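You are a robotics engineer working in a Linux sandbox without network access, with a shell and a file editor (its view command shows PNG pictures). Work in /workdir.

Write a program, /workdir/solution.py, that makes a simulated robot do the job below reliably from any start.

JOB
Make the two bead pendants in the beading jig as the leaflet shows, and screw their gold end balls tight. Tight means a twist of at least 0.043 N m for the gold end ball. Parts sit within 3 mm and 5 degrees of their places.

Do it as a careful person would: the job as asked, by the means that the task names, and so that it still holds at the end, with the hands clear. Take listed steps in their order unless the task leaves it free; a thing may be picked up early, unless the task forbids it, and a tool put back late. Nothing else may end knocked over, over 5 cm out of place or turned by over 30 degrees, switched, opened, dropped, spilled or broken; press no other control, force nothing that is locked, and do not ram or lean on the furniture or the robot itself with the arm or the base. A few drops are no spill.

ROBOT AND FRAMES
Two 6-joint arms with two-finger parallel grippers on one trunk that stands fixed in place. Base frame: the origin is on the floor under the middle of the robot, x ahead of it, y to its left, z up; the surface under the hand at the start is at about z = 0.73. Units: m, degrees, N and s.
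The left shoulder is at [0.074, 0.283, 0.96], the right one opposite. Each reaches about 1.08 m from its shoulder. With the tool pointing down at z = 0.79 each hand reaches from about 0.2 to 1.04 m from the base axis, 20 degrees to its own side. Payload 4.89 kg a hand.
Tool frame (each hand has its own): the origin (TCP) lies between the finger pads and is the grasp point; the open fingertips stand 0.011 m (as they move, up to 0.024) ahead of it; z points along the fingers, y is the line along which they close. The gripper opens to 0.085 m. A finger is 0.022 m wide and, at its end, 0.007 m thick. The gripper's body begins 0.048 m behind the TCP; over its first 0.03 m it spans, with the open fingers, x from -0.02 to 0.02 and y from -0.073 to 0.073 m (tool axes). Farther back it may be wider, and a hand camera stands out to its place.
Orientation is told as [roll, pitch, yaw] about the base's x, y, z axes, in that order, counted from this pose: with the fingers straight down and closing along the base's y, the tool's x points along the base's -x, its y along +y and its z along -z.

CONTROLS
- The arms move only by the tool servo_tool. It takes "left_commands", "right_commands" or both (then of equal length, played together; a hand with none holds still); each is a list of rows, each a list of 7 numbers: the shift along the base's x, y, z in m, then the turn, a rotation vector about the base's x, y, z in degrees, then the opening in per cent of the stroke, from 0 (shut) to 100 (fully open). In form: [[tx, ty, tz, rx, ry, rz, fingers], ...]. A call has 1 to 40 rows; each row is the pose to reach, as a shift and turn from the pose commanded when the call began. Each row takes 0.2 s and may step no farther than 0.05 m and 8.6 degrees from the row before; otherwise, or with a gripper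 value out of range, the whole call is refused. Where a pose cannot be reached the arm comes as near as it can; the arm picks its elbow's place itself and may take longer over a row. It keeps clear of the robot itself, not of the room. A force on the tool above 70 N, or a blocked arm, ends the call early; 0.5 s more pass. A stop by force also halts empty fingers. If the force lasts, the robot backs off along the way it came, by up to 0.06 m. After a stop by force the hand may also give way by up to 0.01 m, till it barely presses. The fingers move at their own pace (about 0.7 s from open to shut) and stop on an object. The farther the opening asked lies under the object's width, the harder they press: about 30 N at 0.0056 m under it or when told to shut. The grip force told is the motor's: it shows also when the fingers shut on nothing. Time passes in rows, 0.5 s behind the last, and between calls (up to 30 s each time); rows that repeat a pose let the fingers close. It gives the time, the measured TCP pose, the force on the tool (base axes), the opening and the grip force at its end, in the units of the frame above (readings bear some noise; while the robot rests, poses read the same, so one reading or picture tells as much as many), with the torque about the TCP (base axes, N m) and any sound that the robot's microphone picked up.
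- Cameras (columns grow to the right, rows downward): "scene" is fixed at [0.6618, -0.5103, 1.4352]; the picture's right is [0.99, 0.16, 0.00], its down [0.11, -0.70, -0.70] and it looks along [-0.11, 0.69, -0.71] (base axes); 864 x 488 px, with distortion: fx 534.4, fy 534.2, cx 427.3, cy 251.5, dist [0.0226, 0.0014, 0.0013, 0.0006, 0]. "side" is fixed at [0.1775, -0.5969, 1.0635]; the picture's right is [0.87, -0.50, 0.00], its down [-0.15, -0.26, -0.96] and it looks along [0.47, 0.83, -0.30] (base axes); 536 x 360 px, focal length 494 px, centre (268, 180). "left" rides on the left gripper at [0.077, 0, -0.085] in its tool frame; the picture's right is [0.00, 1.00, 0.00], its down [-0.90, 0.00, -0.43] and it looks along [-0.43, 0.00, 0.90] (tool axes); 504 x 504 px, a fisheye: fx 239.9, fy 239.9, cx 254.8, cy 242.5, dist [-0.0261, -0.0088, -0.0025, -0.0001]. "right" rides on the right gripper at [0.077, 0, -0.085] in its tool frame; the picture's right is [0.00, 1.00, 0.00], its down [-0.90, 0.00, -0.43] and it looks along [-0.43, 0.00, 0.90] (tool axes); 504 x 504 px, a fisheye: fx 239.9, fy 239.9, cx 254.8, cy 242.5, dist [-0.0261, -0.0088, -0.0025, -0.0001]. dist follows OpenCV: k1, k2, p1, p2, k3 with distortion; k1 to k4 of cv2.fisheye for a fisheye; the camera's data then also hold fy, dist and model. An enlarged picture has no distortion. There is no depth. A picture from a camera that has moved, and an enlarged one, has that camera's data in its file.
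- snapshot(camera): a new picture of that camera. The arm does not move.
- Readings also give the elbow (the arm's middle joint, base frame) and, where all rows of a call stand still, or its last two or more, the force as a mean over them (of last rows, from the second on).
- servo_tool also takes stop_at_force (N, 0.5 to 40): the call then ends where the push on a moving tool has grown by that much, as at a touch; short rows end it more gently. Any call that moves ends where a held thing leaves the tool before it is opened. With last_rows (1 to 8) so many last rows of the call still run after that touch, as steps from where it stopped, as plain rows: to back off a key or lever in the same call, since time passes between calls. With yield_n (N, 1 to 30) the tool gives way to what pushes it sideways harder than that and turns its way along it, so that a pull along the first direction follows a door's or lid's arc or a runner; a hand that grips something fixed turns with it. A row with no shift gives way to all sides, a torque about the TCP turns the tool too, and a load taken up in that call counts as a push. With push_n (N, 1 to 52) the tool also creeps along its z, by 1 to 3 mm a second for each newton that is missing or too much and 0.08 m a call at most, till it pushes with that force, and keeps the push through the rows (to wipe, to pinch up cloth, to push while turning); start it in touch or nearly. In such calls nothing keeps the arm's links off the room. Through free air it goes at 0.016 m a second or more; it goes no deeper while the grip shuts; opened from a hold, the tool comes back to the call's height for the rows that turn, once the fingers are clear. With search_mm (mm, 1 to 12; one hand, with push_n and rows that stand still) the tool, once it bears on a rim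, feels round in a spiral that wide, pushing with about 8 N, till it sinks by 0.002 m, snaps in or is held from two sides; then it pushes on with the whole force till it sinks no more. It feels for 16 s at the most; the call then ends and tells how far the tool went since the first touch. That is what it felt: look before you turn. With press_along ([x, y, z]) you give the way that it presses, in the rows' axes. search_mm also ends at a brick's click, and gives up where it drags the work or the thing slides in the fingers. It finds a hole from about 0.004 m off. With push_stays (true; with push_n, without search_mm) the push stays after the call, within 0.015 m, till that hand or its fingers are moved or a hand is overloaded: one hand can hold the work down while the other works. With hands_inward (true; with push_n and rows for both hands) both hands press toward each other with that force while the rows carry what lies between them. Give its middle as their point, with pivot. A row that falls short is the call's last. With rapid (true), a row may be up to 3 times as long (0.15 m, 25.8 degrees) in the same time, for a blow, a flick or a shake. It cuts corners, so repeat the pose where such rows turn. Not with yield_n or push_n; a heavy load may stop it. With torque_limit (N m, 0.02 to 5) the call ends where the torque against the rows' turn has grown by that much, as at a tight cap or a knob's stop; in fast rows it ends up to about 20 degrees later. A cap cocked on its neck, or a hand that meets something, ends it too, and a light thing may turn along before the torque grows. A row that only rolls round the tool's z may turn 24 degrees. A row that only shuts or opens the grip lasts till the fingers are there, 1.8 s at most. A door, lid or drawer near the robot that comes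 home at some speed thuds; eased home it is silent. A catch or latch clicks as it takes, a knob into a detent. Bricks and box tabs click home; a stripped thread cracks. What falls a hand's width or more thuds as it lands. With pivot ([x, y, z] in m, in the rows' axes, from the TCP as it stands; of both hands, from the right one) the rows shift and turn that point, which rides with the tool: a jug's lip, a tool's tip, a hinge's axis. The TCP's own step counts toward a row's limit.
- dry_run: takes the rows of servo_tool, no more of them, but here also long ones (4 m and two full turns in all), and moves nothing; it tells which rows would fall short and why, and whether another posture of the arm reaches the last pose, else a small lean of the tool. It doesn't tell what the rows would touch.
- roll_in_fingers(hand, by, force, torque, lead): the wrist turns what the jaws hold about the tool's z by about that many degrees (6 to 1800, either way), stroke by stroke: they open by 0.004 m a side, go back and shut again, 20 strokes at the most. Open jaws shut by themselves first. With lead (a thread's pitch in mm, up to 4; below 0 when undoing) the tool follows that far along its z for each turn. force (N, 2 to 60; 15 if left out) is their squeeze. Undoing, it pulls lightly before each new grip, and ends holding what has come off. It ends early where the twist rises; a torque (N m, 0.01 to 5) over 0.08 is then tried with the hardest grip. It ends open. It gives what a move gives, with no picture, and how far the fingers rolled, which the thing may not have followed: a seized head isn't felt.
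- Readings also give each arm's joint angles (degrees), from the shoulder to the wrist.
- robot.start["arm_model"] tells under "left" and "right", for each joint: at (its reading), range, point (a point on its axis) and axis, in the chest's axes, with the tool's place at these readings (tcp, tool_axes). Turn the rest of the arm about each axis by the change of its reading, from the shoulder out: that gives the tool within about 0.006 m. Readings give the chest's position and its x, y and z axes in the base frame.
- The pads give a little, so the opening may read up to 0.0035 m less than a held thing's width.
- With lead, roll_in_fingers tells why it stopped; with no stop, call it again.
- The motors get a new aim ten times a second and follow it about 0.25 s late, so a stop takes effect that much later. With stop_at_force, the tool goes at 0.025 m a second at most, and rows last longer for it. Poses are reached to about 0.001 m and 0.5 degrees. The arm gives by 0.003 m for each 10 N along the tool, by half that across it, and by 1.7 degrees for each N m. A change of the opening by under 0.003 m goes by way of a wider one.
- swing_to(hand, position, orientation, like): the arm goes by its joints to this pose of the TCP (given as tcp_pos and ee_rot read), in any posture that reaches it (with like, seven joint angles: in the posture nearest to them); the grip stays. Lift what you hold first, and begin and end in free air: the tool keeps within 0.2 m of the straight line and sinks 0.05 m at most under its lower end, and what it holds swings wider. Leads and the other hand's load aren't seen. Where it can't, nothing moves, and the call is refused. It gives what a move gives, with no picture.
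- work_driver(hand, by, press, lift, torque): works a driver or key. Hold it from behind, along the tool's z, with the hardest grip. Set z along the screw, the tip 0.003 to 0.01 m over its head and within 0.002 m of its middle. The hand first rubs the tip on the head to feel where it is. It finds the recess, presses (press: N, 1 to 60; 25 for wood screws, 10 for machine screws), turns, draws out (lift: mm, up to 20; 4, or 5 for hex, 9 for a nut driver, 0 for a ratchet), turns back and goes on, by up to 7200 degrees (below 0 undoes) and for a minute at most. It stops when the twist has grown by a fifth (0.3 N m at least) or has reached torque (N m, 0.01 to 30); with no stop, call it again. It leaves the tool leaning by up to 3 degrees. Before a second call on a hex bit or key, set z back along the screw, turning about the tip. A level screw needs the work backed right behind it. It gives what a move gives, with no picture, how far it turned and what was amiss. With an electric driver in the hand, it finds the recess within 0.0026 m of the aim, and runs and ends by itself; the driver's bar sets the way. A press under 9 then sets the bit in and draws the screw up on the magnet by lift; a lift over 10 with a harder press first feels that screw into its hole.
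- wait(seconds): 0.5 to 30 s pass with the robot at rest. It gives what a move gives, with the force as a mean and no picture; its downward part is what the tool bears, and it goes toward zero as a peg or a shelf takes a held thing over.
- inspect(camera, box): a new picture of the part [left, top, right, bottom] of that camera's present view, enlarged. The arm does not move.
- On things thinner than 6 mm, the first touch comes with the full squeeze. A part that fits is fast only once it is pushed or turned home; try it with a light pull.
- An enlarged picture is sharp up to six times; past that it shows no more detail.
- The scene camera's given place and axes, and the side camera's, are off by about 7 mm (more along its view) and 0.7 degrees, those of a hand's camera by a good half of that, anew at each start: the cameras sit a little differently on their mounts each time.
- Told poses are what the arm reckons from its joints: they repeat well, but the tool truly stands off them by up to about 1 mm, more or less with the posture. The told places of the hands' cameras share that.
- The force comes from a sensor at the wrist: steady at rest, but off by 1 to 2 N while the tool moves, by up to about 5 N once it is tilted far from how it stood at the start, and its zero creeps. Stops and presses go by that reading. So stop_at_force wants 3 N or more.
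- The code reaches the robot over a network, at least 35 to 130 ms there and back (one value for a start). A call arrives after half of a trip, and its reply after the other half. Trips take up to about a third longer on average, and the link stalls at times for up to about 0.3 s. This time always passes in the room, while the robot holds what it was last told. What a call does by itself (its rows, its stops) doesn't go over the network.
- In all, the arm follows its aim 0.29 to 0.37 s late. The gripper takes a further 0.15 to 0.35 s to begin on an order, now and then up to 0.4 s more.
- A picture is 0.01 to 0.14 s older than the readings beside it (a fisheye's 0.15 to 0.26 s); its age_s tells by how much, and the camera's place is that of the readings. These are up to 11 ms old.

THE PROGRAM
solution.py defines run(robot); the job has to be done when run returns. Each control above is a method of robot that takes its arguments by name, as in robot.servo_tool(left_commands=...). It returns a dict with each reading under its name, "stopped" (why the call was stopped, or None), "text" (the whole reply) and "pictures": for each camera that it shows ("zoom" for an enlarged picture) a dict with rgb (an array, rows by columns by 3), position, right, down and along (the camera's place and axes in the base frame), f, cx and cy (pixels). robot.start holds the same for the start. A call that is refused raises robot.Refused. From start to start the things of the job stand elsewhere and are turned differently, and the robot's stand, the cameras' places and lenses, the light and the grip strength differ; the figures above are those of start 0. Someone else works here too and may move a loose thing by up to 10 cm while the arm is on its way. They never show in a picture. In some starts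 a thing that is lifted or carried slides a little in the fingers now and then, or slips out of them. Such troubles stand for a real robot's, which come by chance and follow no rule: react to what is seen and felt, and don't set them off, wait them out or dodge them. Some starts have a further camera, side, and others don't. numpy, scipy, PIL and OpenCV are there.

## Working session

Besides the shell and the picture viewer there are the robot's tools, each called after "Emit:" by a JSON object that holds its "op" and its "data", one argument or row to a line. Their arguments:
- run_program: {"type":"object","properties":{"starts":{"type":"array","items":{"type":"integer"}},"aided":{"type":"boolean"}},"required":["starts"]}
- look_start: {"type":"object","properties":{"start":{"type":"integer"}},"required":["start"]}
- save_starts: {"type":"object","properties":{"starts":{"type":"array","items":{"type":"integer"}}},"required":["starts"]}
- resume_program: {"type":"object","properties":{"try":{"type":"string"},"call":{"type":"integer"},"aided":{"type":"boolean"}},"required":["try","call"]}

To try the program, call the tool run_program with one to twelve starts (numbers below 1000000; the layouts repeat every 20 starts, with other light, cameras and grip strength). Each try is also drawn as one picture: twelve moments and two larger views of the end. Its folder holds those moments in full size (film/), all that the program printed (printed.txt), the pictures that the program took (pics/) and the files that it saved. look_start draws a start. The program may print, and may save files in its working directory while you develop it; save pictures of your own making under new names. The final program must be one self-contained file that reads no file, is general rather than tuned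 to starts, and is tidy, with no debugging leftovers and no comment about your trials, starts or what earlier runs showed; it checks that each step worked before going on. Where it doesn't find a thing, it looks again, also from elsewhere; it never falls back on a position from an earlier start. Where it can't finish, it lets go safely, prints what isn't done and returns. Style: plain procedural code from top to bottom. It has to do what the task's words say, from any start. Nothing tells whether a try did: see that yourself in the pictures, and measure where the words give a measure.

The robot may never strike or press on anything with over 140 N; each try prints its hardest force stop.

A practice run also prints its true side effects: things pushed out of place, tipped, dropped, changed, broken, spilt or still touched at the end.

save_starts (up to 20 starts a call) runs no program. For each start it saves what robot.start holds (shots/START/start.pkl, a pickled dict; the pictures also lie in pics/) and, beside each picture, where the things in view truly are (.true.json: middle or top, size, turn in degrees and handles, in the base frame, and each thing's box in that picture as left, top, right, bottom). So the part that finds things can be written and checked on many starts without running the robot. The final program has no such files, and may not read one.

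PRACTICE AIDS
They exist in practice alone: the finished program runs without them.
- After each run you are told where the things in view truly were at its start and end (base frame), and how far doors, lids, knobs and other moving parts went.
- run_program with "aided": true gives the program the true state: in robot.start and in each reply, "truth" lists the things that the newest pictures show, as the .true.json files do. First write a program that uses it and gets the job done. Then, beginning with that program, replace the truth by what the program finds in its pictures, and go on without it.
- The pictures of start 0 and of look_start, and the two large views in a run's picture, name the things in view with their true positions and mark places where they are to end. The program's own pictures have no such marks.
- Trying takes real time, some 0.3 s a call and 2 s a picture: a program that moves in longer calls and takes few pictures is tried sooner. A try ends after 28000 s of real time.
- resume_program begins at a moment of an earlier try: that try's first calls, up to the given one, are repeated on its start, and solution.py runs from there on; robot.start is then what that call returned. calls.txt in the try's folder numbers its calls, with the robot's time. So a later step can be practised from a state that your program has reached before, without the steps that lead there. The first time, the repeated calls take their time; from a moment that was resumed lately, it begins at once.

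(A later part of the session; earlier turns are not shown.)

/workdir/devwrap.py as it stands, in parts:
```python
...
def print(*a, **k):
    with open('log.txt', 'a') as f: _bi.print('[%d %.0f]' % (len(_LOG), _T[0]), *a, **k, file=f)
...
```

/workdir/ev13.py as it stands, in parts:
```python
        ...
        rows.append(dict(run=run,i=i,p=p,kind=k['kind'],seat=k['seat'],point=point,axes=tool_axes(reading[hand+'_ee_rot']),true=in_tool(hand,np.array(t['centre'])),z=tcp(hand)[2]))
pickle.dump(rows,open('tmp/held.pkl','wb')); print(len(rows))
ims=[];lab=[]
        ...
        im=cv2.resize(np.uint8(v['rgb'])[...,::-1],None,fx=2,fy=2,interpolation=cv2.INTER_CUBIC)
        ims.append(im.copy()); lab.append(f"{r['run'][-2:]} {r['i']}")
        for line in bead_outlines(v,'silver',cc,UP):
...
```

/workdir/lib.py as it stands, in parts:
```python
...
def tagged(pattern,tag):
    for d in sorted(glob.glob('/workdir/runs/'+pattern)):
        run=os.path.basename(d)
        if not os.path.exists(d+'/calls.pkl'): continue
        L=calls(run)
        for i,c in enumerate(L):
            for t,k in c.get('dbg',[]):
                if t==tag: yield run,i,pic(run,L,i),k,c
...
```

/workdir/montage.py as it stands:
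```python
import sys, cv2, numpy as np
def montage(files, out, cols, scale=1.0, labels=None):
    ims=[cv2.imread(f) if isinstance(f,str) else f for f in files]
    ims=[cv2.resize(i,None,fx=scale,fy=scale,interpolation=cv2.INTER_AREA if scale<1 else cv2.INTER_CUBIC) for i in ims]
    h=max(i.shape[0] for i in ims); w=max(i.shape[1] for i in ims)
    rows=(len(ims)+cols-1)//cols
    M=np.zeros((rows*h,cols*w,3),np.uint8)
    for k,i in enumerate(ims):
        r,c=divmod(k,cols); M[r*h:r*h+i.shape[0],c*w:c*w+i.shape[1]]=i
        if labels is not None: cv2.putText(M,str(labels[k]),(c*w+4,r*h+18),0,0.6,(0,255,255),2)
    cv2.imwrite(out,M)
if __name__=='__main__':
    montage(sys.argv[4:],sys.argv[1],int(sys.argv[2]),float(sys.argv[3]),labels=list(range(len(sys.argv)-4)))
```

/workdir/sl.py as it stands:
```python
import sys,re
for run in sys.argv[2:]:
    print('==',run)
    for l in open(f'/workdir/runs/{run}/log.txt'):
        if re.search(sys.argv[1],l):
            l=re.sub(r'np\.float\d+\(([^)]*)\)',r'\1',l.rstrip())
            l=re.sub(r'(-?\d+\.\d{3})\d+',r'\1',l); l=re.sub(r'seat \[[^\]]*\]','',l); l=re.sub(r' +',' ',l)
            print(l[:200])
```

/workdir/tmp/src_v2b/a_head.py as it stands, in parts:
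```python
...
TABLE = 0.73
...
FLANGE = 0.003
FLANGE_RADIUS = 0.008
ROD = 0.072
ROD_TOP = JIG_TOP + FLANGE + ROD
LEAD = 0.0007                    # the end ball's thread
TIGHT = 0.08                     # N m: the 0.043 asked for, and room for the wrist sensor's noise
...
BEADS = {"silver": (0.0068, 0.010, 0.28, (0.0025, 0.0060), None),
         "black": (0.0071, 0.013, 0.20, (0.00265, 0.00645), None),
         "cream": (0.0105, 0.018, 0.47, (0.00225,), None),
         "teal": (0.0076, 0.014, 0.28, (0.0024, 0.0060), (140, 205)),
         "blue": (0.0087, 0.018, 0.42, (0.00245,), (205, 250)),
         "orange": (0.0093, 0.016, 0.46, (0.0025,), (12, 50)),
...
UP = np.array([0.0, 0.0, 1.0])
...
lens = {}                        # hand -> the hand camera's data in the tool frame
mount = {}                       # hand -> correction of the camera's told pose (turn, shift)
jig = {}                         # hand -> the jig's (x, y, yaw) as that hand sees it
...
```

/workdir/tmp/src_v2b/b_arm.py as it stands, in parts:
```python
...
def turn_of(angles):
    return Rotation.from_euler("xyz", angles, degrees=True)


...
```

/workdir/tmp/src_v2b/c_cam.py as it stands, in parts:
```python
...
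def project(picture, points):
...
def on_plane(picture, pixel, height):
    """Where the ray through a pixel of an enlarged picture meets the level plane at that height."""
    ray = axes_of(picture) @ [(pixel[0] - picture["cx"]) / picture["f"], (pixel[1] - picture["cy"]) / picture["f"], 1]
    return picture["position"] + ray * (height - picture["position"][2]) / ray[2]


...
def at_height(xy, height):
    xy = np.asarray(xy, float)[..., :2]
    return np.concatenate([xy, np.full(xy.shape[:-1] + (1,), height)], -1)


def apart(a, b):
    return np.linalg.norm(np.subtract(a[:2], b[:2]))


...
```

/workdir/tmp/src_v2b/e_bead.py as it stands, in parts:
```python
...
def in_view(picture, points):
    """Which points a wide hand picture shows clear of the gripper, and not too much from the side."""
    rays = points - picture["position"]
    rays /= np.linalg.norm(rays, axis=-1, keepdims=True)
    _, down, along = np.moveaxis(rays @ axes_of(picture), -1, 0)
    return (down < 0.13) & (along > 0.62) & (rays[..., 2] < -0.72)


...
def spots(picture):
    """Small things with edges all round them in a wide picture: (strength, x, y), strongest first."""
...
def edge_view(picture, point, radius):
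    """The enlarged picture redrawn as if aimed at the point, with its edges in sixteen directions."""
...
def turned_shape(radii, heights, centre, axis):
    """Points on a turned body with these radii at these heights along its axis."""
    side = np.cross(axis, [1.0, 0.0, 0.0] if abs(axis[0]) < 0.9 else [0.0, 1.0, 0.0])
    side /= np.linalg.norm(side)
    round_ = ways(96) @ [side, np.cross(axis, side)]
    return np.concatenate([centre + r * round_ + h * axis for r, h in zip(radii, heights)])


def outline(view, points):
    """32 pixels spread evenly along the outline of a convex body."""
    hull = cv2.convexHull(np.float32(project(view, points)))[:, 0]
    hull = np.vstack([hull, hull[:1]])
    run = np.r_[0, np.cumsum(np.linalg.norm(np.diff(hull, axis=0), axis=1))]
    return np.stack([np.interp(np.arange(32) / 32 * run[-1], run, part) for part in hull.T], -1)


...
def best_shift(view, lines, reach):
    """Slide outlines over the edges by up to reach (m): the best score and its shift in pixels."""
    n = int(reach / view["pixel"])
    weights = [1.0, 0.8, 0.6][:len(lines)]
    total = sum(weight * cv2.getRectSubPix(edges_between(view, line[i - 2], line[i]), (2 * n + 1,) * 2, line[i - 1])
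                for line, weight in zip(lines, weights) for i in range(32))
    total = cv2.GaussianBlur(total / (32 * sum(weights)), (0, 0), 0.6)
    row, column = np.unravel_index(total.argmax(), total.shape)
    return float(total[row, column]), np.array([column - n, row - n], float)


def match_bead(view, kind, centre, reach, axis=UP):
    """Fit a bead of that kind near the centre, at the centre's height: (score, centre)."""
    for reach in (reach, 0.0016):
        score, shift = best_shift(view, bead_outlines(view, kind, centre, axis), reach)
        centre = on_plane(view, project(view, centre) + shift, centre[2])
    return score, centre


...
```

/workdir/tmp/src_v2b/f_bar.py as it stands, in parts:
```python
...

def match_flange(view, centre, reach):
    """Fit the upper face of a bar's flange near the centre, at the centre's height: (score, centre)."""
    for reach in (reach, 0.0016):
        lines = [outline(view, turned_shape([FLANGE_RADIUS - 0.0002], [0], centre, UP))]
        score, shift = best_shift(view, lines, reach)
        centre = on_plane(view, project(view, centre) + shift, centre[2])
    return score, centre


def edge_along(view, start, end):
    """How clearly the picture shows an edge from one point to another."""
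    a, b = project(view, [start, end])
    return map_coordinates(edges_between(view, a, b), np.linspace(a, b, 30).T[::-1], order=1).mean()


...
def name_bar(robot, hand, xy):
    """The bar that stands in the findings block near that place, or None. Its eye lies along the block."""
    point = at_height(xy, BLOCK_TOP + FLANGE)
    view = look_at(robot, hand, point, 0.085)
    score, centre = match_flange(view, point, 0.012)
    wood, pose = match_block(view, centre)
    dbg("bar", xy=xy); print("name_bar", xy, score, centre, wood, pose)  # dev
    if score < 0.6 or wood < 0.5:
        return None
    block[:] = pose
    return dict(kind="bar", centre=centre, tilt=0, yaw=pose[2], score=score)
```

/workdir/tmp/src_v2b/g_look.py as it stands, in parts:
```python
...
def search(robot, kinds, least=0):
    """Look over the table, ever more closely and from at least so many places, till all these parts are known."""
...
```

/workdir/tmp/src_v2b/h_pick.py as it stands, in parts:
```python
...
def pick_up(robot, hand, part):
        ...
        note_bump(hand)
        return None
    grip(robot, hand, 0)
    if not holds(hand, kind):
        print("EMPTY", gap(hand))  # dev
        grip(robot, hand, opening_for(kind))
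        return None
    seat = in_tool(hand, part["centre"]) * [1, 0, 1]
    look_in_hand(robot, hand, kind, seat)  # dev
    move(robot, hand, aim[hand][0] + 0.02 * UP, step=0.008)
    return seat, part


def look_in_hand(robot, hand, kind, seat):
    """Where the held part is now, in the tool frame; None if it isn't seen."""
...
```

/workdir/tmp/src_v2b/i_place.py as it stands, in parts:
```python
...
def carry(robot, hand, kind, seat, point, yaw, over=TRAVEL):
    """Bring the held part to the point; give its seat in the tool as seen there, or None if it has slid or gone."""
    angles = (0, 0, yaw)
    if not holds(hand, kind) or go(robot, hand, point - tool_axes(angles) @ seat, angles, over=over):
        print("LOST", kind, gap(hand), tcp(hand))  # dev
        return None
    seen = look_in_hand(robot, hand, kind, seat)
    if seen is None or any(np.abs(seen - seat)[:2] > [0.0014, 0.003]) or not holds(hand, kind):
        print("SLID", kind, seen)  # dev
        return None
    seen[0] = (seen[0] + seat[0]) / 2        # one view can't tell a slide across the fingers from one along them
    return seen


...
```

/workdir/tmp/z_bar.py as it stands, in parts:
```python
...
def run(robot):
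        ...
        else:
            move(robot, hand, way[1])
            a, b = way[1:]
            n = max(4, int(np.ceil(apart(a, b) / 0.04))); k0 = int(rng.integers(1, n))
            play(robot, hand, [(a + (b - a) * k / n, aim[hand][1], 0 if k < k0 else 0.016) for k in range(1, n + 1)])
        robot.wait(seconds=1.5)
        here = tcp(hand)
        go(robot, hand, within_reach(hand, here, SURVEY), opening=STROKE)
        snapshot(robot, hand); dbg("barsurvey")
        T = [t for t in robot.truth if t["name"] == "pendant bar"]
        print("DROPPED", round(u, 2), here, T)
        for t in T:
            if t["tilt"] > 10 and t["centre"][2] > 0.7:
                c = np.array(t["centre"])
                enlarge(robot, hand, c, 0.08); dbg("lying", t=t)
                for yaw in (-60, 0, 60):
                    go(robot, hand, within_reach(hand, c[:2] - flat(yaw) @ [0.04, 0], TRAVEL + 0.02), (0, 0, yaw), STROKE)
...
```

View /workdir/tmp/m1.png

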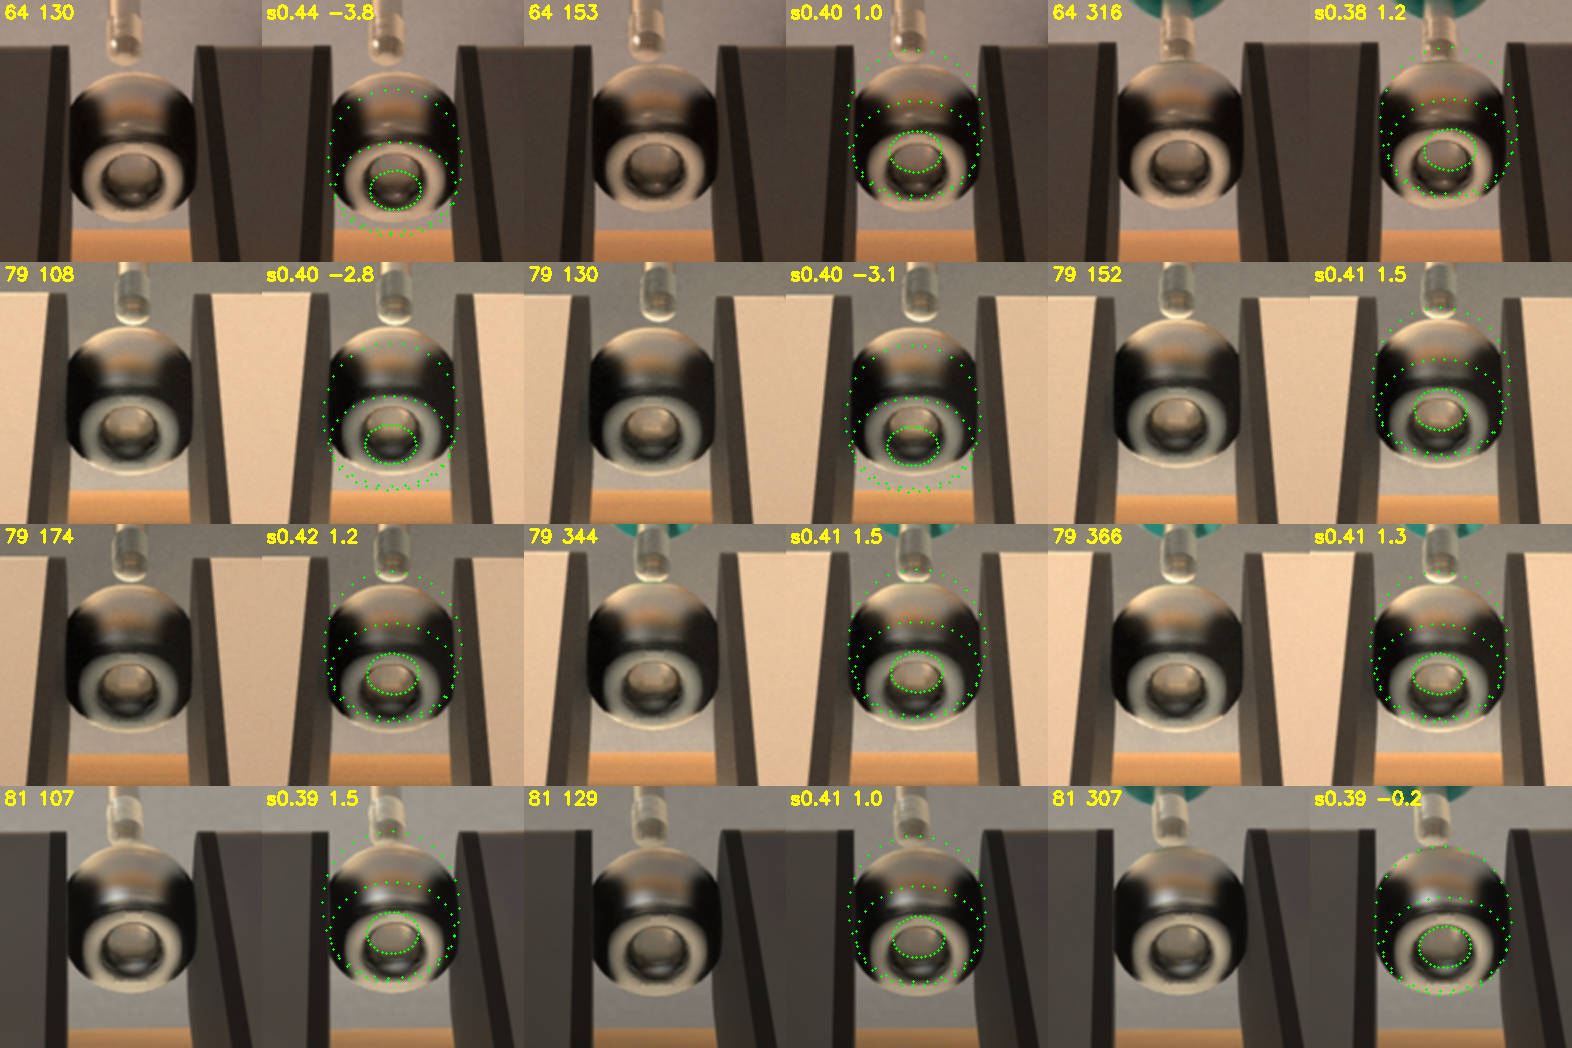

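```bash
cd /workdir && cat > ev14.py <<'EOF'
from lib import *
import sys
H=pickle.load(open('tmp/held.pkl','rb'))
kind=sys.argv[1]
H=[r for r in H if r['kind']==kind and abs(r['true'][2]-r['seat'][2])<0.001]
held=[(edge_view(r['p'],r['point'],0.022),r['point']) for r in H if r['z']>0.8]
table=[]
for run,i,p,k,c in tagged('026_*','bead'):
    if kind in k['parts']:
        c=k['parts'][kind]['centre']; table.append((edge_view(p,at_height(k['xy'],TABLE+0.008),0.036),c))
rs=np.arange(0.0018,0.0068,0.0002)
print(len(held),len(table)); print('r    ',' '.join('%4.1f'%(r*1000) for r in rs))
for name,items in(('held',held),('table',table)):
  for depth in (0,0.0003,0.0006):
    out=[]
    for r in rs:
        out.append(np.mean([best_shift(v,[outline(v,turned_shape([r],[BEADS[kind][1]/2-depth],c,UP))],0.0008)[0] for v,c in items]))
    print('%-5s'%name,' '.join('%4.2f'%o for o in out))
EOF
python3 ev14.py silver; python3 ev14.py teal; python3 ev14.py black
```

```text
68 78
r      1.8  2.0  2.2  2.4  2.6  2.8  3.0  3.2  3.4  3.6  3.8  4.0  4.2  4.4  4.6  4.8  5.0  5.2  5.4  5.6  5.8  6.0  6.2  6.4  6.6
held  0.38 0.38 0.39 0.38 0.40 0.46 0.61 0.70 0.63 0.52 0.62 0.70 0.68 0.63 0.61 0.64 0.64 0.59 0.53 0.53 0.44 0.43 0.47 0.52 0.47
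held  0.39 0.39 0.39 0.40 0.43 0.45 0.57 0.66 0.59 0.51 0.61 0.70 0.68 0.63 0.60 0.61 0.58 0.52 0.52 0.52 0.45 0.43 0.47 0.52 0.47
held  0.39 0.38 0.40 0.43 0.47 0.47 0.54 0.58 0.51 0.50 0.60 0.69 0.67 0.62 0.60 0.60 0.53 0.45 0.50 0.52 0.45 0.43 0.46 0.52 0.48
table 0.50 0.60 0.78 0.94 0.93 0.78 0.66 0.61 0.52 0.44 0.38 0.39 0.48 0.44 0.38 0.44 0.56 0.66 0.67 0.65 0.76 0.79 0.69 0.53 0.44
table 0.50 0.60 0.78 0.93 0.93 0.79 0.66 0.61 0.51 0.43 0.37 0.38 0.47 0.44 0.37 0.42 0.55 0.65 0.67 0.65 0.75 0.79 0.69 0.53 0.45
table 0.50 0.60 0.78 0.94 0.93 0.79 0.66 0.60 0.51 0.43 0.36 0.37 0.47 0.44 0.36 0.41 0.53 0.64 0.67 0.65 0.75 0.79 0.70 0.54 0.46
63 77
r      1.8  2.0  2.2  2.4  2.6  2.8  3.0  3.2  3.4  3.6  3.8  4.0  4.2  4.4  4.6  4.8  5.0  5.2  5.4  5.6  5.8  6.0  6.2  6.4  6.6
held  0.55 0.65 0.66 0.62 0.54 0.59 0.69 0.75 0.70 0.53 0.44 0.41 0.41 0.42 0.43 0.43 0.44 0.49 0.55 0.64 0.82 0.86 0.75 0.53 0.49
held  0.57 0.66 0.67 0.62 0.54 0.59 0.68 0.72 0.65 0.48 0.37 0.33 0.35 0.40 0.43 0.44 0.44 0.49 0.54 0.64 0.81 0.86 0.75 0.53 0.48
held  0.57 0.66 0.67 0.62 0.54 0.58 0.65 0.65 0.56 0.41 0.32 0.30 0.32 0.39 0.43 0.45 0.44 0.48 0.54 0.63 0.80 0.85 0.74 0.52 0.48
table 0.56 0.65 0.76 0.84 0.78 0.62 0.49 0.41 0.36 0.31 0.25 0.20 0.18 0.20 0.24 0.28 0.34 0.41 0.48 0.54 0.60 0.64 0.66 0.62 0.57
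table 0.59 0.65 0.76 0.84 0.78 0.63 0.49 0.41 0.34 0.27 0.21 0.17 0.16 0.19 0.24 0.29 0.34 0.40 0.47 0.53 0.59 0.64 0.66 0.62 0.57
table 0.63 0.67 0.76 0.84 0.78 0.63 0.49 0.40 0.32 0.25 0.18 0.15 0.15 0.20 0.25 0.29 0.33 0.39 0.47 0.53 0.59 0.64 0.67 0.62 0.57
30 36
r      1.8  2.0  2.2  2.4  2.6  2.8  3.0  3.2  3.4  3.6  3.8  4.0  4.2  4.4  4.6  4.8  5.0  5.2  5.4  5.6  5.8  6.0  6.2  6.4  6.6
held  0.44 0.51 0.57 0.59 0.52 0.56 0.63 0.72 0.74 0.61 0.46 0.41 0.39 0.35 0.32 0.32 0.36 0.40 0.44 0.47 0.56 0.65 0.81 0.89 0.79
held  0.45 0.52 0.58 0.59 0.52 0.56 0.63 0.69 0.69 0.56 0.40 0.33 0.32 0.30 0.30 0.34 0.39 0.43 0.45 0.47 0.56 0.65 0.80 0.90 0.80
held  0.44 0.52 0.58 0.59 0.52 0.55 0.61 0.63 0.60 0.48 0.34 0.28 0.27 0.26 0.30 0.37 0.42 0.44 0.45 0.47 0.55 0.64 0.79 0.90 0.81
table 0.49 0.55 0.61 0.74 0.84 0.81 0.60 0.45 0.42 0.40 0.37 0.32 0.29 0.28 0.27 0.28 0.31 0.36 0.43 0.47 0.50 0.56 0.68 0.79 0.79
table 0.50 0.55 0.61 0.74 0.85 0.81 0.61 0.46 0.43 0.40 0.35 0.31 0.27 0.26 0.27 0.27 0.30 0.34 0.41 0.45 0.49 0.55 0.67 0.79 0.79
table 0.51 0.56 0.61 0.74 0.85 0.82 0.61 0.46 0.43 0.40 0.34 0.29 0.26 0.26 0.26 0.28 0.30 0.34 0.41 0.45 0.48 0.55 0.66 0.79 0.80
```

```bash
cd /workdir && sed -i 's/    weights = \[1.0, 0.8, 0.6\]\[:len(lines)\]/    weights = [1.0, 0.8, 0.6, 0.6, 0.6][:len(lines)]/' src/e_bead.py && cat > ev15.py <<'EOF'
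from lib import *
import sys
H=pickle.load(open('tmp/held.pkl','rb'))
kind='silver'
H=[r for r in H if r['kind']==kind and abs(r['true'][2]-r['seat'][2])<0.001 and abs(r['true'][0]-r['seat'][0])<0.003]
held=[(edge_view(r['p'],r['point'],0.022),r) for r in H if r['z']>0.8]
table=[]
for run,i,p,k,c in tagged('026_*','bead'):
    if kind in k['parts']:
        c=k['parts'][kind]['centre']; table.append((edge_view(p,at_height(k['xy'],TABLE+0.008),0.036),c))
base=BEADS[kind]
for circles in [(0.0025,0.0060),(0.0025,0.0060,0.0032),(0.0025,0.0060,0.0032,0.0049),(0.0025,0.0032,0.0050),(0.0025,0.0031,0.0052),(0.0032,0.0049),(0.0032,0.0050)]:
    BEADS[kind]=base[:3]+(circles,)+base[4:]
    a=np.array([[s,((c-r['point'])@r['axes'])[0]*1000] for v,r in held for s,c in [match_bead(v,kind,r['point'],0.006)]])
    b=np.array([[s,apart(c,c0)*1000] for v,c0 in table for s,c in [match_bead(v,kind,c0,0.016)]])
    print(circles,'held score',np.round(np.percentile(a[:,0],[0,50]),2),'dx',np.round(np.percentile(a[:,1],[0,3,10,50,90,97,100]),1),'table',np.round(np.percentile(b[:,0],[0,5,50]),2),b[:,1].max().round(1))
EOF
python3 ev15.py
```

```text
(0.0025, 0.006) held score [0.36 0.39] dx [-3.1 -2.  -1.  -0.2  1.2  1.5  1.5] table [0.62 0.68 0.81] 0.0
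(0.0025, 0.006, 0.0032) held score [0.37 0.42] dx [-1.8 -1.5 -1.2 -0.7  0.7  1.3  1.5] table [0.58 0.62 0.69] 0.6
(0.0025, 0.006, 0.0032, 0.0049) held score [0.36 0.44] dx [-1.8 -1.5 -1.3 -0.8 -0.5  0.7  1.5] table [0.54 0.56 0.61] 0.6
(0.0025, 0.0032, 0.005) held score [0.38 0.47] dx [-2.  -1.8 -1.6 -1.  -0.7  0.2  1.5] table [0.5  0.52 0.57] 0.6
(0.0025, 0.0031, 0.0052) held score [0.4  0.45] dx [-2.3 -2.  -1.7 -1.2 -0.7 -0.   1.5] table [0.52 0.53 0.6 ] 0.6
(0.0032, 0.0049) held score [0.51 0.62] dx [-1.8 -1.7 -1.5 -1.  -0.7 -0.5  0.5] table [0.39 0.42 0.51] 1.3
(0.0032, 0.005) held score [0.51 0.62] dx [-2.  -1.8 -1.5 -1.  -0.7 -0.7  0.5] table [0.39 0.44 0.52] 0.9
```

```bash
cd /workdir && cat > ev16.py <<'EOF'
from lib import *
import sys
H=pickle.load(open('tmp/held.pkl','rb'))
pairs=[(a,b) for a,b in zip(H,H[1:]) if a['run']==b['run'] and a['z']<0.8<b['z'] and a['kind']==b['kind'] and np.allclose(a['seat'],b['seat'])]
def look(r):
    v=r.setdefault('v',edge_view(r['p'],r['point'],0.022)); s,c=match_bead(v,r['kind'],r['point'],0.006); return s,((c-r['point'])@r['axes'])*1000
def report(kind):
    out=[];slid=[]
    for a,b in pairs:
        if a['kind']!=kind: continue
        (sa,da),(sb,db)=look(a),look(b)
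        (slid if abs(a['true'][2]-b['true'][2])>0.0012 else out).append([sa,sb,db[0],db[0]-da[0],db[1]-da[1]])
    o=np.array(out); q=[0,5,50,95,100]
    print(kind,BEADS[kind][3],len(o),'min scores',o[:,:2].min(0).round(2),'abs',np.percentile(o[:,2],q).round(1),'rel',np.percentile(o[:,3],q).round(1),'slid',np.array(slid).reshape(-1,5)[:,2:4].round(1).tolist())
for k in ('silver','teal','black','cream','orange','red','blue','gold'): report(k)
base=BEADS['silver']
for c in [(0.0032,0.0049),(0.0032,0.0047),(0.0032,0.0041),(0.0031,),(0.0032,0.0041,0.0049)]:
    BEADS['silver']=base[:3]+(c,)+base[4:]; report('silver')
EOF
python3 ev16.py
```

```text
silver (0.0025, 0.006) 68 min scores [0.46 0.36] abs [-3.1 -1.2 -0.2  1.5  1.5] rel [-2.3 -0.7 -0.   1.5  1.7] slid [[-0.5, -3.5], [-3.8, -3.6]]
teal (0.0024, 0.006) 63 min scores [0.59 0.54] abs [-1.  -0.8 -0.3  0.3  0.8] rel [-0.5 -0.3 -0.2  0.2  0.3] slid [[-1.3, -1.5], [-2.5, -1.8], [-1.5, -1.5]]
black (0.00265, 0.00645) 30 min scores [0.49 0.57] abs [-1.  -0.8 -0.3  0.   0.2] rel [-1.  -0.8 -0.   0.3  0.5] slid [[-0.2, -0.0]]
cream (0.00225,) 32 min scores [0.53 0.55] abs [-0.5 -0.5  0.   0.5  0.5] rel [-0.3 -0.3  0.   0.3  0.3] slid [[-2.3, -2.3]]
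orange (0.0025,) 29 min scores [0.6  0.57] abs [-1.  -0.9 -0.3  0.3  0.3] rel [-0.5 -0.4 -0.   0.2  0.3] slid [[-2.0, -1.8], [-1.0, -1.0]]
red (0.0025,) 29 min scores [0.63 0.61] abs [-1.5 -0.8 -0.2  0.3  0.3] rel [-1.5 -0.5 -0.2  0.   0.3] slid []
blue (0.00245,) 29 min scores [0.54 0.57] abs [-1.  -1.  -0.5  0.   0.5] rel [-0.5 -0.4 -0.2  0.2  0.3] slid []
gold (0.0021,) 65 min scores [0.64 0.67] abs [-1.5 -1.2 -0.5  0.2  0.3] rel [-0.5 -0.3 -0.   0.   0.3] slid []
silver (0.0032, 0.0049) 68 min scores [0.62 0.51] abs [-1.8 -1.5 -1.  -0.5  0.5] rel [-0.3 -0.3  0.   0.3  0.5] slid [[-2.8, -7.3], [-2.8, -1.5]]
silver (0.0032, 0.0047) 68 min scores [0.6  0.51] abs [-1.8 -1.5 -1.  -0.5  0.7] rel [-0.5 -0.3 -0.   0.2  0.3] slid [[-2.6, -4.8], [-2.5, -1.5]]
silver (0.0032, 0.0041) 68 min scores [0.53 0.44] abs [-1.8 -1.3 -0.7 -0.1  0.7] rel [-0.7 -0.5 -0.2  0.   0.3] slid [[-2.6, -7.1], [-2.5, -1.8]]
silver (0.0031,) 68 min scores [0.64 0.48] abs [-1.8 -1.5 -1.  -0.5  0.7] rel [-0.7 -0.5 -0.3  0.   0. ] slid [[-2.6, -7.1], [-2.8, -2.0]]
silver (0.0032, 0.0041, 0.0049) 68 min scores [0.54 0.46] abs [-1.8 -1.5 -0.7 -0.2  0.7] rel [-0.5 -0.5 -0.1  0.3  0.5] slid [[-2.6, -7.1], [-2.5, -1.8]]
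```

```bash
cd /workdir && python3 - <<'EOF'
p='/workdir/src/e_bead.py'; s=open(p).read()
s=s.replace("[1.0, 0.8, 0.6, 0.6, 0.6]","[1.0, 0.8, 0.6]")
open(p,'w').write(s)
p='/workdir/src/f_bar.py'; s=open(p).read()
i=s.index('def match_flange'); j=s.index('def edge_along')
s=s[:i]+'''def match_rings(view, radii, centre, reach):
    """Fit level rings near the centre, at the centre's height: (score, centre)."""
    for reach in (reach, 0.0016):
        score, shift = best_shift(view, [outline(view, turned_shape([r], [0], centre, UP)) for r in radii], reach)
        centre = on_plane(view, project(view, centre) + shift, centre[2])
    return score, centre


'''+s[j:]
s=s.replace("match_flange(view, point, 0.012)","match_rings(view, FLANGE_RIM, point, 0.012)")
open(p,'w').write(s)
p='/workdir/src/a_head.py'; s=open(p).read()
s=s.replace("FLANGE_RADIUS = 0.008\n","FLANGE_RIM = (0.0078,)           # radii: the rim of the flange's upper face\nSILVER_FACE = (0.0032, 0.0049)   # and the two rims of a silver bead's flat end\n")
s=s.replace("mount = {}  ","grasped = {}                     # hand -> where its camera saw the held part at the grasp, in the tool frame\nmount = {}  ")
open(p,'w').write(s)
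EOF
grep -n 'FLANGE_RADIUS\|match_flange' src/*.py; cat > ev17.py <<'EOF'
from lib import *
H=pickle.load(open('tmp/held.pkl','rb'))
pairs=[(a,b) for a,b in zip(H,H[1:]) if a['run']==b['run'] and a['z']<0.8<b['z'] and a['kind']==b['kind']=='silver' and np.allclose(a['seat'],b['seat'])]
for radii in [(0.0032,0.0049),(0.0031,0.0048)]:
  for h in (0.005,0.0055):
    def look(r):
        v=r.setdefault('v',edge_view(r['p'],r['point'],0.022)); s,c=match_rings(v,radii,r['point']+h*UP,0.006); return s,((c-r['point'])@r['axes'])*1000
    out=[];slid=[]
    for a,b in pairs:
        (sa,da),(sb,db)=look(a),look(b)
        (slid if abs(a['true'][2]-b['true'][2])>0.0012 else out).append([sa,sb,db[0],db[0]-da[0],db[1]-da[1],da[0]])
    o=np.array(out); q=[0,5,50,95,100]
    print(radii,h,'min scores',o[:,:2].min(0).round(2),'first',np.percentile(o[:,5],q).round(1),'abs',np.percentile(o[:,2],q).round(1),'rel',np.percentile(o[:,3],q).round(1),'slid',np.array(slid)[:,[0,1,2,3]].round(1).tolist())
EOF
python3 ev17.py
```

```text
src/h_pick.py:101:    score, centre = match_flange(view, point, 0.008) if kind == "bar" else match_bead(view, kind, point, 0.006)
src/i_place.py:168:    score, centre = match_flange(view, home, 0.002) if kind == "bar" else match_bead(view, kind, home, 0.002)
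(0.0032, 0.0049) 0.005 min scores [0.63 0.51] first [-1.7 -1.5 -1.  -0.3  0.7] abs [-1.7 -1.5 -1.  -0.5  0.5] rel [-0.5 -0.3 -0.   0.2  1.2] slid [[0.2, 0.7, -2.6, -11.5], [0.9, 0.7, -2.5, -1.5]]
(0.0032, 0.0049) 0.0055 min scores [0.62 0.5 ] first [-1.2 -1.1 -0.5  0.   1. ] abs [-1.5 -1.2 -0.5  0.   1. ] rel [-0.3 -0.3 -0.   0.2  1. ] slid [[0.2, 0.7, -2.0, -11.2], [0.9, 0.7, -2.0, -1.3]]
(0.0031, 0.0048) 0.005 min scores [0.66 0.57] first [-1.7 -1.5 -0.7 -0.3  0.7] abs [-1.7 -1.5 -1.  -0.5  0.5] rel [-0.5 -0.3 -0.   0.2  0.3] slid [[0.2, 0.7, -2.3, -11.4], [0.9, 0.6, -2.3, -1.3]]
(0.0031, 0.0048) 0.0055 min scores [0.67 0.57] first [-1.2 -1.1 -0.5  0.   1.2] abs [-1.2 -1.  -0.5  0.   1. ] rel [-0.5 -0.3 -0.   0.2  0.2] slid [[0.2, 0.7, -2.0, -11.2], [0.8, 0.7, -2.0, -1.5]]
```

```bash
cd /workdir && cat > ev18.py <<'EOF'
from lib import *
H=pickle.load(open('tmp/held.pkl','rb'))
ims=[];lab=[]
for a,b in zip(H,H[1:]):
    if a['run']==b['run'] and a['z']<0.8<b['z'] and a['kind']==b['kind'] and abs(a['true'][2]-b['true'][2])>0.0012:
        print(a['run'],a['i'],a['kind'],a['true']*1000,b['true']*1000)
        for r in (a,b): ims.append(cv2.resize(np.uint8(edge_view(r['p'],r['point'],0.022)['rgb'])[...,::-1],(200,200))); lab.append(f"{r['run'][-2:]} {r['i']}")
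montage(ims,'tmp/m1.png',8,1,lab)
EOF
python3 ev18.py
```

```text
016_start27 165 orange [-1.0005  0.6169 17.8977] [-0.0979  1.2269 15.2979]
016_start27 198 cream [-0.7977  1.2721 16.8022] [-0.4979  1.1761 14.2021]
016_start30 266 silver [-0.2658  0.7349 20.2992] [-0.47    1.1311 18.2989]
026_start64 127 silver [ 0.3358  0.0353 20.4994] [-0.1684 -0.167  18.5006]
026_start66 145 teal [ 0.6526  0.0929 18.7991] [ 0.9684  0.4438 17.1034]
026_start76 126 black [ 1.133  -0.2684 19.1985] [ 1.1346 -0.5663 20.3991]
026_start94 159 teal [-2.267   0.326  19.5034] [-2.3971  0.5078 17.3976]
024_start60 250 teal [ 0.5325  0.     18.5991] [ 0.8277  0.3014 16.1986]
024_start63 312 orange [-0.0312  0.6625 17.8978] [ 0.207   0.7693 16.6014]
```

View /workdir/tmp/m1.png

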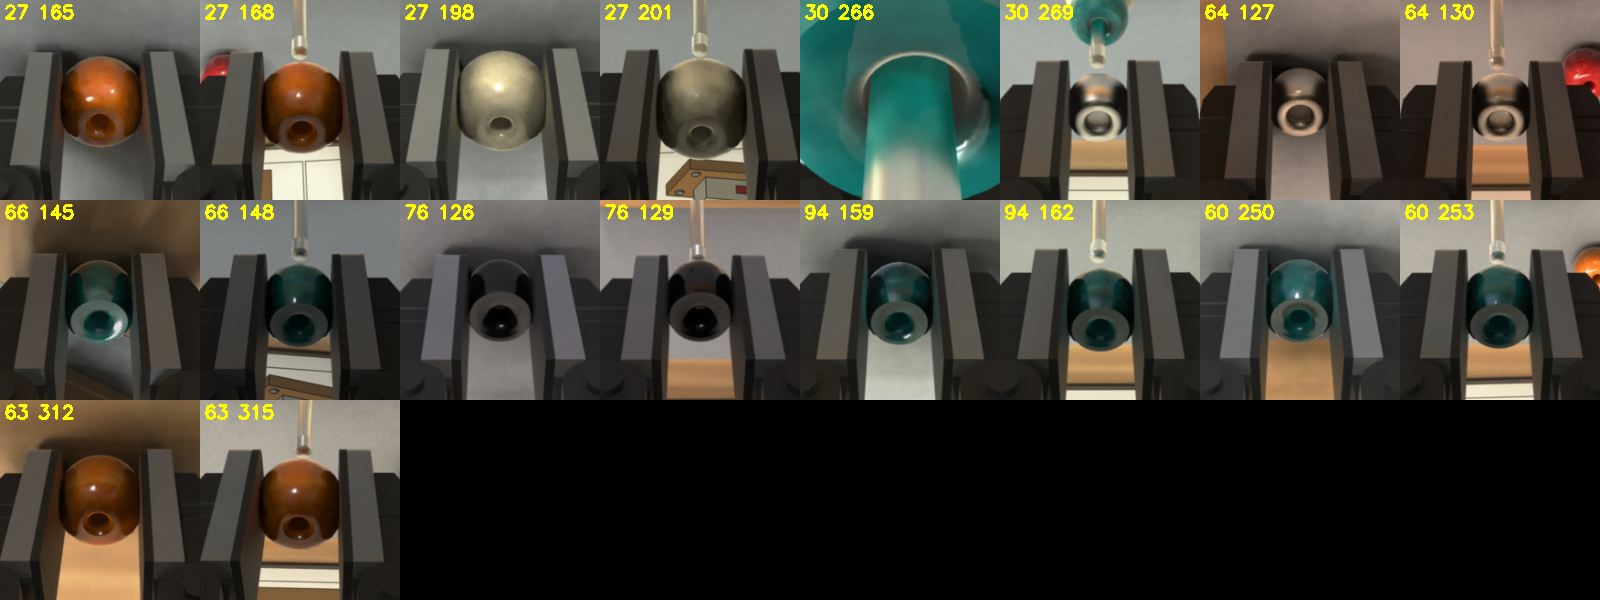

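```bash
cd /workdir && python3 - <<'EOF'
p='/workdir/src/a_head.py'; s=open(p).read()
s=s.replace("SILVER_FACE = (0.0032, 0.0049) ","SILVER_FACE = (0.0031, 0.0048) ")
open(p,'w').write(s)
p='/workdir/src/h_pick.py'; s=open(p).read()
s=s.replace('''    look_in_hand(robot, hand, kind, seat)  # dev
''','''    seen = look_in_hand(robot, hand, kind, seat)
    grasped[hand] = seat if seen is None or apart(seen, seat) > 0.002 else seen
''')
s=s.replace('''    score, centre = match_flange(view, point, 0.008) if kind == "bar" else match_bead(view, kind, point, 0.006)
''','''    if kind == "silver":         # its flank mirrors the fingers, so only its flat end stands out
        score, centre = match_rings(view, SILVER_FACE, point + 0.0055 * UP, 0.006)
        centre = at_height(centre, point[2])
    else:
        score, centre = match_part(view, kind, point, 0.006)
''')
open(p,'w').write(s)
p='/workdir/src/i_place.py'; s=open(p).read()
s=s.replace('''match_flange(view, home, 0.002) if kind == "bar" else match_bead(view, kind, home, 0.002)''','match_part(view, kind, home, 0.002)')
s=s.replace('''any(np.abs(seen - seat)[:2] > [0.0014, 0.003])''','''any(np.abs(seen - grasped[hand])[:2] > [0.0013, 0.003])''')
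open(p,'w').write(s)
p='/workdir/src/f_bar.py'; s=open(p).read()
s=s.replace('''def edge_along''','''def match_part(view, kind, centre, reach):
    """Fit an upright bead, or the upper face of a bar's flange: (score, centre)."""
    return match_rings(view, FLANGE_RIM, centre, reach) if kind == "bar" else match_bead(view, kind, centre, reach)


def edge_along''')
s=s.replace("match_rings(view, FLANGE_RIM, point, 0.012)",'match_part(view, "bar", point, 0.012)')
open(p,'w').write(s)
EOF
python3 - <<'EOF'
import re,glob,numpy as np
# bar: first look against later looks, and bar stop data
for f in sorted(glob.glob('/workdir/runs/026*/log.txt')):
    out=[]
    for l in open(f):
        if 'name_bar' in l and out and out[-1]!='|': out.append('|')
        m=re.search(r'in hand bar ([\d.]+) \[([^\]]*)\]',l)
        if m: d=np.array(m[2].split(),float); out.append('%.1f,%.1f'%(d[0],d[1]))
    print(f.split('/')[3],*out)
EOF
python3 sl.py 'bar stop' $(cd runs; ls -d 026*) | grep -v == | awk '{print $5}' | sort | uniq -c; python3 sl.py '  yaw' $(cd runs; ls -d 026*) | grep -v == | awk '{print $6, $4}' | sort -n | head -8; python3 sl.py 'in place' $(cd runs; ls -d 026*) | grep -v == | awk '{print $7, $5}' | sort -n | head -8
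```

```text
026_start64 -0.2,0.0 -0.2,0.2 -0.2,0.2 | 0.0,-0.2 0.0,0.0 -0.2,0.0 -0.5,0.0 -0.5,0.0 -0.2,0.0 -0.2,0.2 -0.5,0.0
026_start65 0.0,0.0 -0.2,0.2 -0.2,0.2 | -0.2,0.2 -0.5,0.4 -0.5,0.4
026_start66 -0.2,-0.2 -0.2,-0.0 -0.2,-0.0 | -0.2,-0.0 -0.2,-0.0 -0.2,-0.0
026_start67 0.2,-0.0 0.5,-0.0 0.5,-0.0 | 0.0,0.0 0.0,-0.0 0.0,-0.0
026_start75 0.0,-0.2 -0.2,0.0 0.0,0.2 | -0.2,-0.2 -0.5,0.2 -0.2,0.2
026_start76 -0.2,0.0 -0.2,0.2 -0.2,0.2 | 0.0,-0.2 -0.2,0.2 -0.0,0.2
026_start77 0.0,0.4 0.2,0.4 0.2,0.4 | -0.0,0.2 -0.4,0.4 -0.7,0.2
026_start78 -0.5,0.6 -0.5,0.8 -0.5,0.8 | 0.0,0.6 -0.2,0.6 0.0,0.6
026_start79 -0.5,-0.4 -0.7,-0.4 -0.5,-0.4 | 0.2,0.0 -0.2,-0.0 0.0,-0.2
026_start80 0.2,0.2 0.4,0.0 0.4,0.2 | 0.2,-0.0 0.5,0.0 0.5,0.2
026_start81 0.0,0.0 -0.0,0.2 0.2,0.2 | -0.2,0.0 -0.2,0.2 -0.2,0.2
026_start94 0.0,-0.0 -0.0,0.2 0.2,0.2 | 0.5,-0.2 0.5,0.0 0.5,0.2
      1 -14
      1 -21
      1 -7
     24 0
      1 14
      1 7
0.004 0.0
0.009 -20.0
0.011 -30.0
0.012 -10.0
0.012 0.0
0.012 0.0
0.012 0.0
0.012 0.0
0.371 silver
0.380 silver
0.393 silver
0.398 silver
0.404 bar
0.405 bar
0.421 bar
0.425 silver
```

```bash
cd /workdir && python3 sl.py 'name_bar|bar stop|in hand bar|in place bar' 026_start64 | cut -c1-170; python3 sl.py 'more|stroke|ball touch' 026_start67 | cut -c1-150 | head -60
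```

```text
== 026_start64
[30 56] name_bar [0.670, 0.233] 0.865 [0.673 0.233 0.756 ] 0.967 [ 0.679 0.256 -14.5 ]
[31 56] name_bar [0.682, 0.278] 0.877 [0.684 0.279 0.756 ] 0.964 [ 0.678 0.256 -14. ]
[60 72] name_bar [0.684 0.279] 0.866 [0.685 0.280 0.756 ] 0.954 [ 0.679 0.257 -14. ]
[64 78] in hand bar 0.91 [-0.228 0.001 -0.000] gap 0.003 TRUE pendan [-0.2 -0.3 30. ] tilt 0 yaw -104.0
[67 83] in hand bar 0.63 [-0.228 0.201 -0.001] gap 0.003 TRUE pendan [ 0. -0.3 30. ] tilt 0 yaw -90.0
[70 87] in hand bar 0.54 [-0.228 0.201 -0.001] gap 0.003 TRUE pendan [ 0. -0.3 29.7] tilt 0 yaw -90.0
[72 91] bar stop 0 [0.434 0.078 0.100] [0.4, 0.4, 1.5]
[75 94] in place bar True 0.565 [0. 0.2 0. ]
[77 95] name_bar [0.673 0.233] 0.879 [0.673 0.233 0.756 ] 0.966 [ 0.679 0.256 -14.5 ]
[81 101] in hand bar 0.89 [ 0.000 -0.2 -0.000] gap 0.003 TRUE pendan [-0.4 0.4 29.9] tilt 0 yaw -104.0
[84 106] in hand bar 0.68 [0. 0. 0.] gap 0.003 TRUE pendan [-0.3 0.4 29.8] tilt 0 yaw -90.0
[87 110] in hand bar 0.6 [-0.229 0.001 0.000] gap 0.003 TRUE pendan [-0.1 0.4 29.7] tilt 0 yaw -60.0
[89 113] bar stop 0 [ 0.035 -0.021 14.499] [0.4, -0.5, 0.7]
[92 115] in hand bar 0.55 [-0.458 0.002 0.000] gap 0.003 TRUE pendan [-0.4 0.2 29.2] tilt 0 yaw -67.0
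[94 118] bar stop -7 [ 0.248 -0.343 14.099] [0.5, -0.2, 0.9]
[97 120] in hand bar 0.58 [-0.456 0.002 -0.001] gap 0.003 TRUE pendan [ 0.5 -0.6 29.7] tilt 0 yaw -54.0
[99 123] bar stop 7 [ 0.147 -0.298 14.801] [0.7, -0.1, 1.8]
[102 125] in hand bar 0.58 [-0.228 0.001 -0.000] gap 0.003 TRUE pendan [ 0.3 -0.2 29.7] tilt 0 yaw -75.0
[104 128] bar stop -14 [ 0.633 0.360 13.200] [0.7, 0.0, 0.7]
[107 131] in hand bar 0.58 [-0.228 0.201 -0.001] gap 0.003 TRUE pendan [-0.3 0.3 29.3] tilt 0 yaw -48.0
[109 134] bar stop 14 [ 0.284 0.589 14.801] [1.0, -0.4, 1.8]
[112 137] in hand bar 0.56 [-0.456 0.002 -0.001] gap 0.003 TRUE pendan [ 0.4 0. 29.6] tilt 0 yaw -83.0
[114 141] bar stop -21 [ 0.337 -0.088 -0.198] [-0.5, -0.4, 0.5]
[117 144] in place bar True 0.535 [-0.527 0.415 0. ]
== 026_start67
[300 387] ball touch [ 0.312 0.023 -0.702] [-0.7, 0.6, 0.9] 140.598 [ 0.201 -0.196 0.000]
[301 392] stroke 0.47 [-0.07, -0.02, 0.03] [0.637 0.131 0.859] [-0.3, 0.7, 0.2] 0.013
[305 406] stroke 1.33 [-0.12, -0.05, 0.02] [0.638 0.131 0.859] [-0.4, 0.4, -0.1] 0.013
[309 420] stroke 2.19 [-0.01, -0.03, 0.0] [0.637 0.131 0.858] [-0.8, -0.8, 0.5] 0.013
[313 435] stroke 3.05 [-0.06, 0.04, 0.02] [0.637 0.131 0.858] [0.2, 0.3, -0.7] 0.013
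[317 451] stroke 3.92 [-0.01, -0.14, 0.0] [0.637 0.131 0.857] [-0.8, 0.0, 0.0] 0.013
[321 465] stroke 4.78 [-0.06, -0.01, 0.02] [0.637 0.131 0.857 ] [0.0, 0.2, 0.1] 0.013
[325 478] stroke 5.64 [-0.08, -0.02, 0.03] [0.638 0.131 0.856] [-0.1, 0.4, 0.0] 0.012
[329 488] stroke 5.98 [-0.03, 0.0, 0.03] [0.637 0.131 0.856] [-0.1, 0.1, -0.1] 0.012
[341 502] more -0.015 [0.0, -0.1, 137.8] [-0.6, -0.3, 0.0]
[346 508] more 0.028 [0.0, -0.1, 134.7] [-0.4, -0.1, -0.4]
[351 513] more 0.065 [0.0, -0.1, 131.8] [0.0, 0.1, 0.5]
[356 518] more 0.088 [0.0, -0.1, 129.0] [-0.9, 0.5, 0.4]
[356 518] stroke 6.02 [-0.07, -0.14, 0.11] [0.637 0.131 0.856] [-0.9, 0.5, 0.4] 0.013
[375 543] ball touch [ 0.052 -0.372 -0.800] [-0.6, 0.4, 1.3] 134.248 [-0.461 -0.192 -0.000]
[376 548] stroke 0.49 [-0.08, -0.08, 0.03] [0.638 0.06 0.859] [-0.5, 0.2, 0.2] 0.013
[380 563] stroke 1.35 [0.01, 0.03, 0.03] [0.638 0.06 0.859] [0.2, -0.1, -0.2] 0.013
[384 577] stroke 2.21 [0.01, -0.02, 0.03] [0.637 0.059 0.859 ] [-0.2, -0.2, -0.2] 0.013
[388 592] stroke 3.07 [-0.05, -0.06, 0.03] [0.638 0.060 0.858] [-0.2, 0.0, 0.0] 0.013
[392 606] stroke 3.93 [-0.02, 0.0, 0.02] [0.637 0.059 0.857] [0.0, -0.1, 0.7] 0.012
[396 620] stroke 4.79 [-0.09, -0.06, 0.03] [0.637 0.059 0.856] [-0.3, 0.3, 0.7] 0.012
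[400 636] stroke 5.66 [-0.08, -0.06, 0.02] [0.638 0.059 0.856] [-0.3, 0.3, 0.3] 0.013
[404 648] stroke 5.98 [-0.02, 0.03, 0.0] [0.637 0.059 0.856] [0.3, 0.2, 0.1] 0.013
[416 662] more 0.052 [0.2, -0.3, 131.8] [0.1, 0.4, 0.0]
[421 667] more 0.068 [0.2, -0.3, 128.7] [0.1, 0.3, -0.3]
[426 672] more 0.082 [0.2, -0.3, 125.8] [-0.2, 0.3, -0.2]
[426 672] stroke 6.01 [-0.06, -0.04, 0.09] [0.637 0.059 0.856] [-0.2, 0.3, -0.2] 0.013
```

```bash
cd /workdir && cat >> src/f_bar.py <<'EOF'


def match_fallen_bar(view, centre, reach, yaw):
    """Fit a bar that lies on its flange and tip, with the rod running that way: (score, flange's middle, yaw)."""
    axis = turn_of((0, LYING, yaw)).apply(UP)
    lines = [outline(view, turned_shape([radius] * 2, [0, length], centre, axis))
             for radius, length in [(0.002, ROD), (FLANGE_RIM[0], -FLANGE)]]
    score, shift = best_shift(view, lines, reach)
    return score, on_plane(view, project(view, centre) + shift, centre[2]), yaw


def fit_fallen_bar(view, xy):
    fit = max((match_fallen_bar(view, at_height(xy, TABLE + 0.008), 0.016, yaw) for yaw in range(-180, 180, 2)),
              key=lambda fit: fit[0])
    return max((match_fallen_bar(view, fit[1], 0.002, fit[2] + turn / 2) for turn in range(-4, 5)),
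               key=lambda fit: fit[0])
EOF
sed -i 's/^LEAD = 0.0007 /LYING = 95                       # degrees: the tilt of a bar that lies on the table\nLEAD = 0.0007 /' src/a_head.py
cat > ev19.py <<'EOF'
from lib import *
import time
ly=list(tagged('025_*','lying'))
seen=set()
for n,(run,i,p,k,c) in enumerate(ly):
    t=k['t']; key=(run,tuple(t['centre']),n%4)
    if key in seen or n%4 not in(0,2): continue
    seen.add(key); t0=time.time()
    v=edge_view(p,np.array(t['centre']),0.1)
    fits=[match_fallen_bar(v,at_height(t['centre'],TABLE+0.008),0.04,yaw) for yaw in range(-180,180,2)]
    f=max(fits,key=lambda f:f[0]); other=max(x[0] for x in fits if abs((x[2]-f[2]+180)%360-180)>20)
    s,cc,yaw=fit_fallen_bar(v,f[1])
    mid=cc+0.027*turn_of((0,LYING,yaw)).apply(UP)
    line='%s tilt %d score %.2f (other way %.2f) err %.1f yaw %.1f'%(run[-2:],t['tilt'],s,other,1000*apart(mid,t['centre']),yaw)
    if n%4==0:
        for r2,i2,p2,k2,c2 in tagged(run,'barsurvey'):
            if 0<i-i2<12: line+=' spots '+str([(m,round(x[0],2),round(1000*apart(x[1:],cc))) for m,x in enumerate(spots(p2)) if apart(x[1:],cc)<0.02])+' view %s'%in_view(p2,cc)
    print(line)
EOF
python3 ev19.py
```

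```text
55 tilt 95 score 0.73 (other way 0.53) err 0.9 yaw -85.5 spots [] view False
55 tilt 95 score 0.78 (other way 0.49) err 0.4 yaw -85.5
55 tilt 95 score 0.53 (other way 0.38) err 3.2 yaw -25.0 spots [(20, 0.28, 10)] view True
55 tilt 95 score 0.47 (other way 0.38) err 0.6 yaw -23.5
60 tilt 95 score 0.59 (other way 0.45) err 0.5 yaw -158.0 spots [(8, 0.53, 9)] view True
60 tilt 95 score 0.46 (other way 0.51) err 16.5 yaw 20.5
60 tilt 95 score 0.62 (other way 0.42) err 0.4 yaw -178.0 spots [(25, 0.22, 1)] view True
60 tilt 95 score 0.54 (other way 0.55) err 31.0 yaw -88.0
61 tilt 95 score 0.48 (other way 0.47) err 2.3 yaw 107.5 spots [(21, 0.23, 1)] view True
61 tilt 95 score 0.52 (other way 0.46) err 0.6 yaw 108.0
62 tilt 95 score 0.44 (other way 0.42) err 0.5 yaw -40.0 spots [(20, 0.24, 10)] view True
62 tilt 95 score 0.48 (other way 0.44) err 0.2 yaw -40.5
62 tilt 95 score 0.55 (other way 0.35) err 0.6 yaw 147.0 spots [(17, 0.31, 5)] view True
62 tilt 95 score 0.57 (other way 0.55) err 69.9 yaw -87.0
63 tilt 88 score 0.63 (other way 0.57) err 6.5 yaw -57.5 spots [(17, 0.31, 6)] view True
63 tilt 88 score 0.59 (other way 0.44) err 34.9 yaw -88.0
63 tilt 120 score 0.47 (other way 0.42) err 73.6 yaw 119.5 spots [] view True
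63 tilt 120 score 0.46 (other way 0.42) err 45.5 yaw -88.5
```

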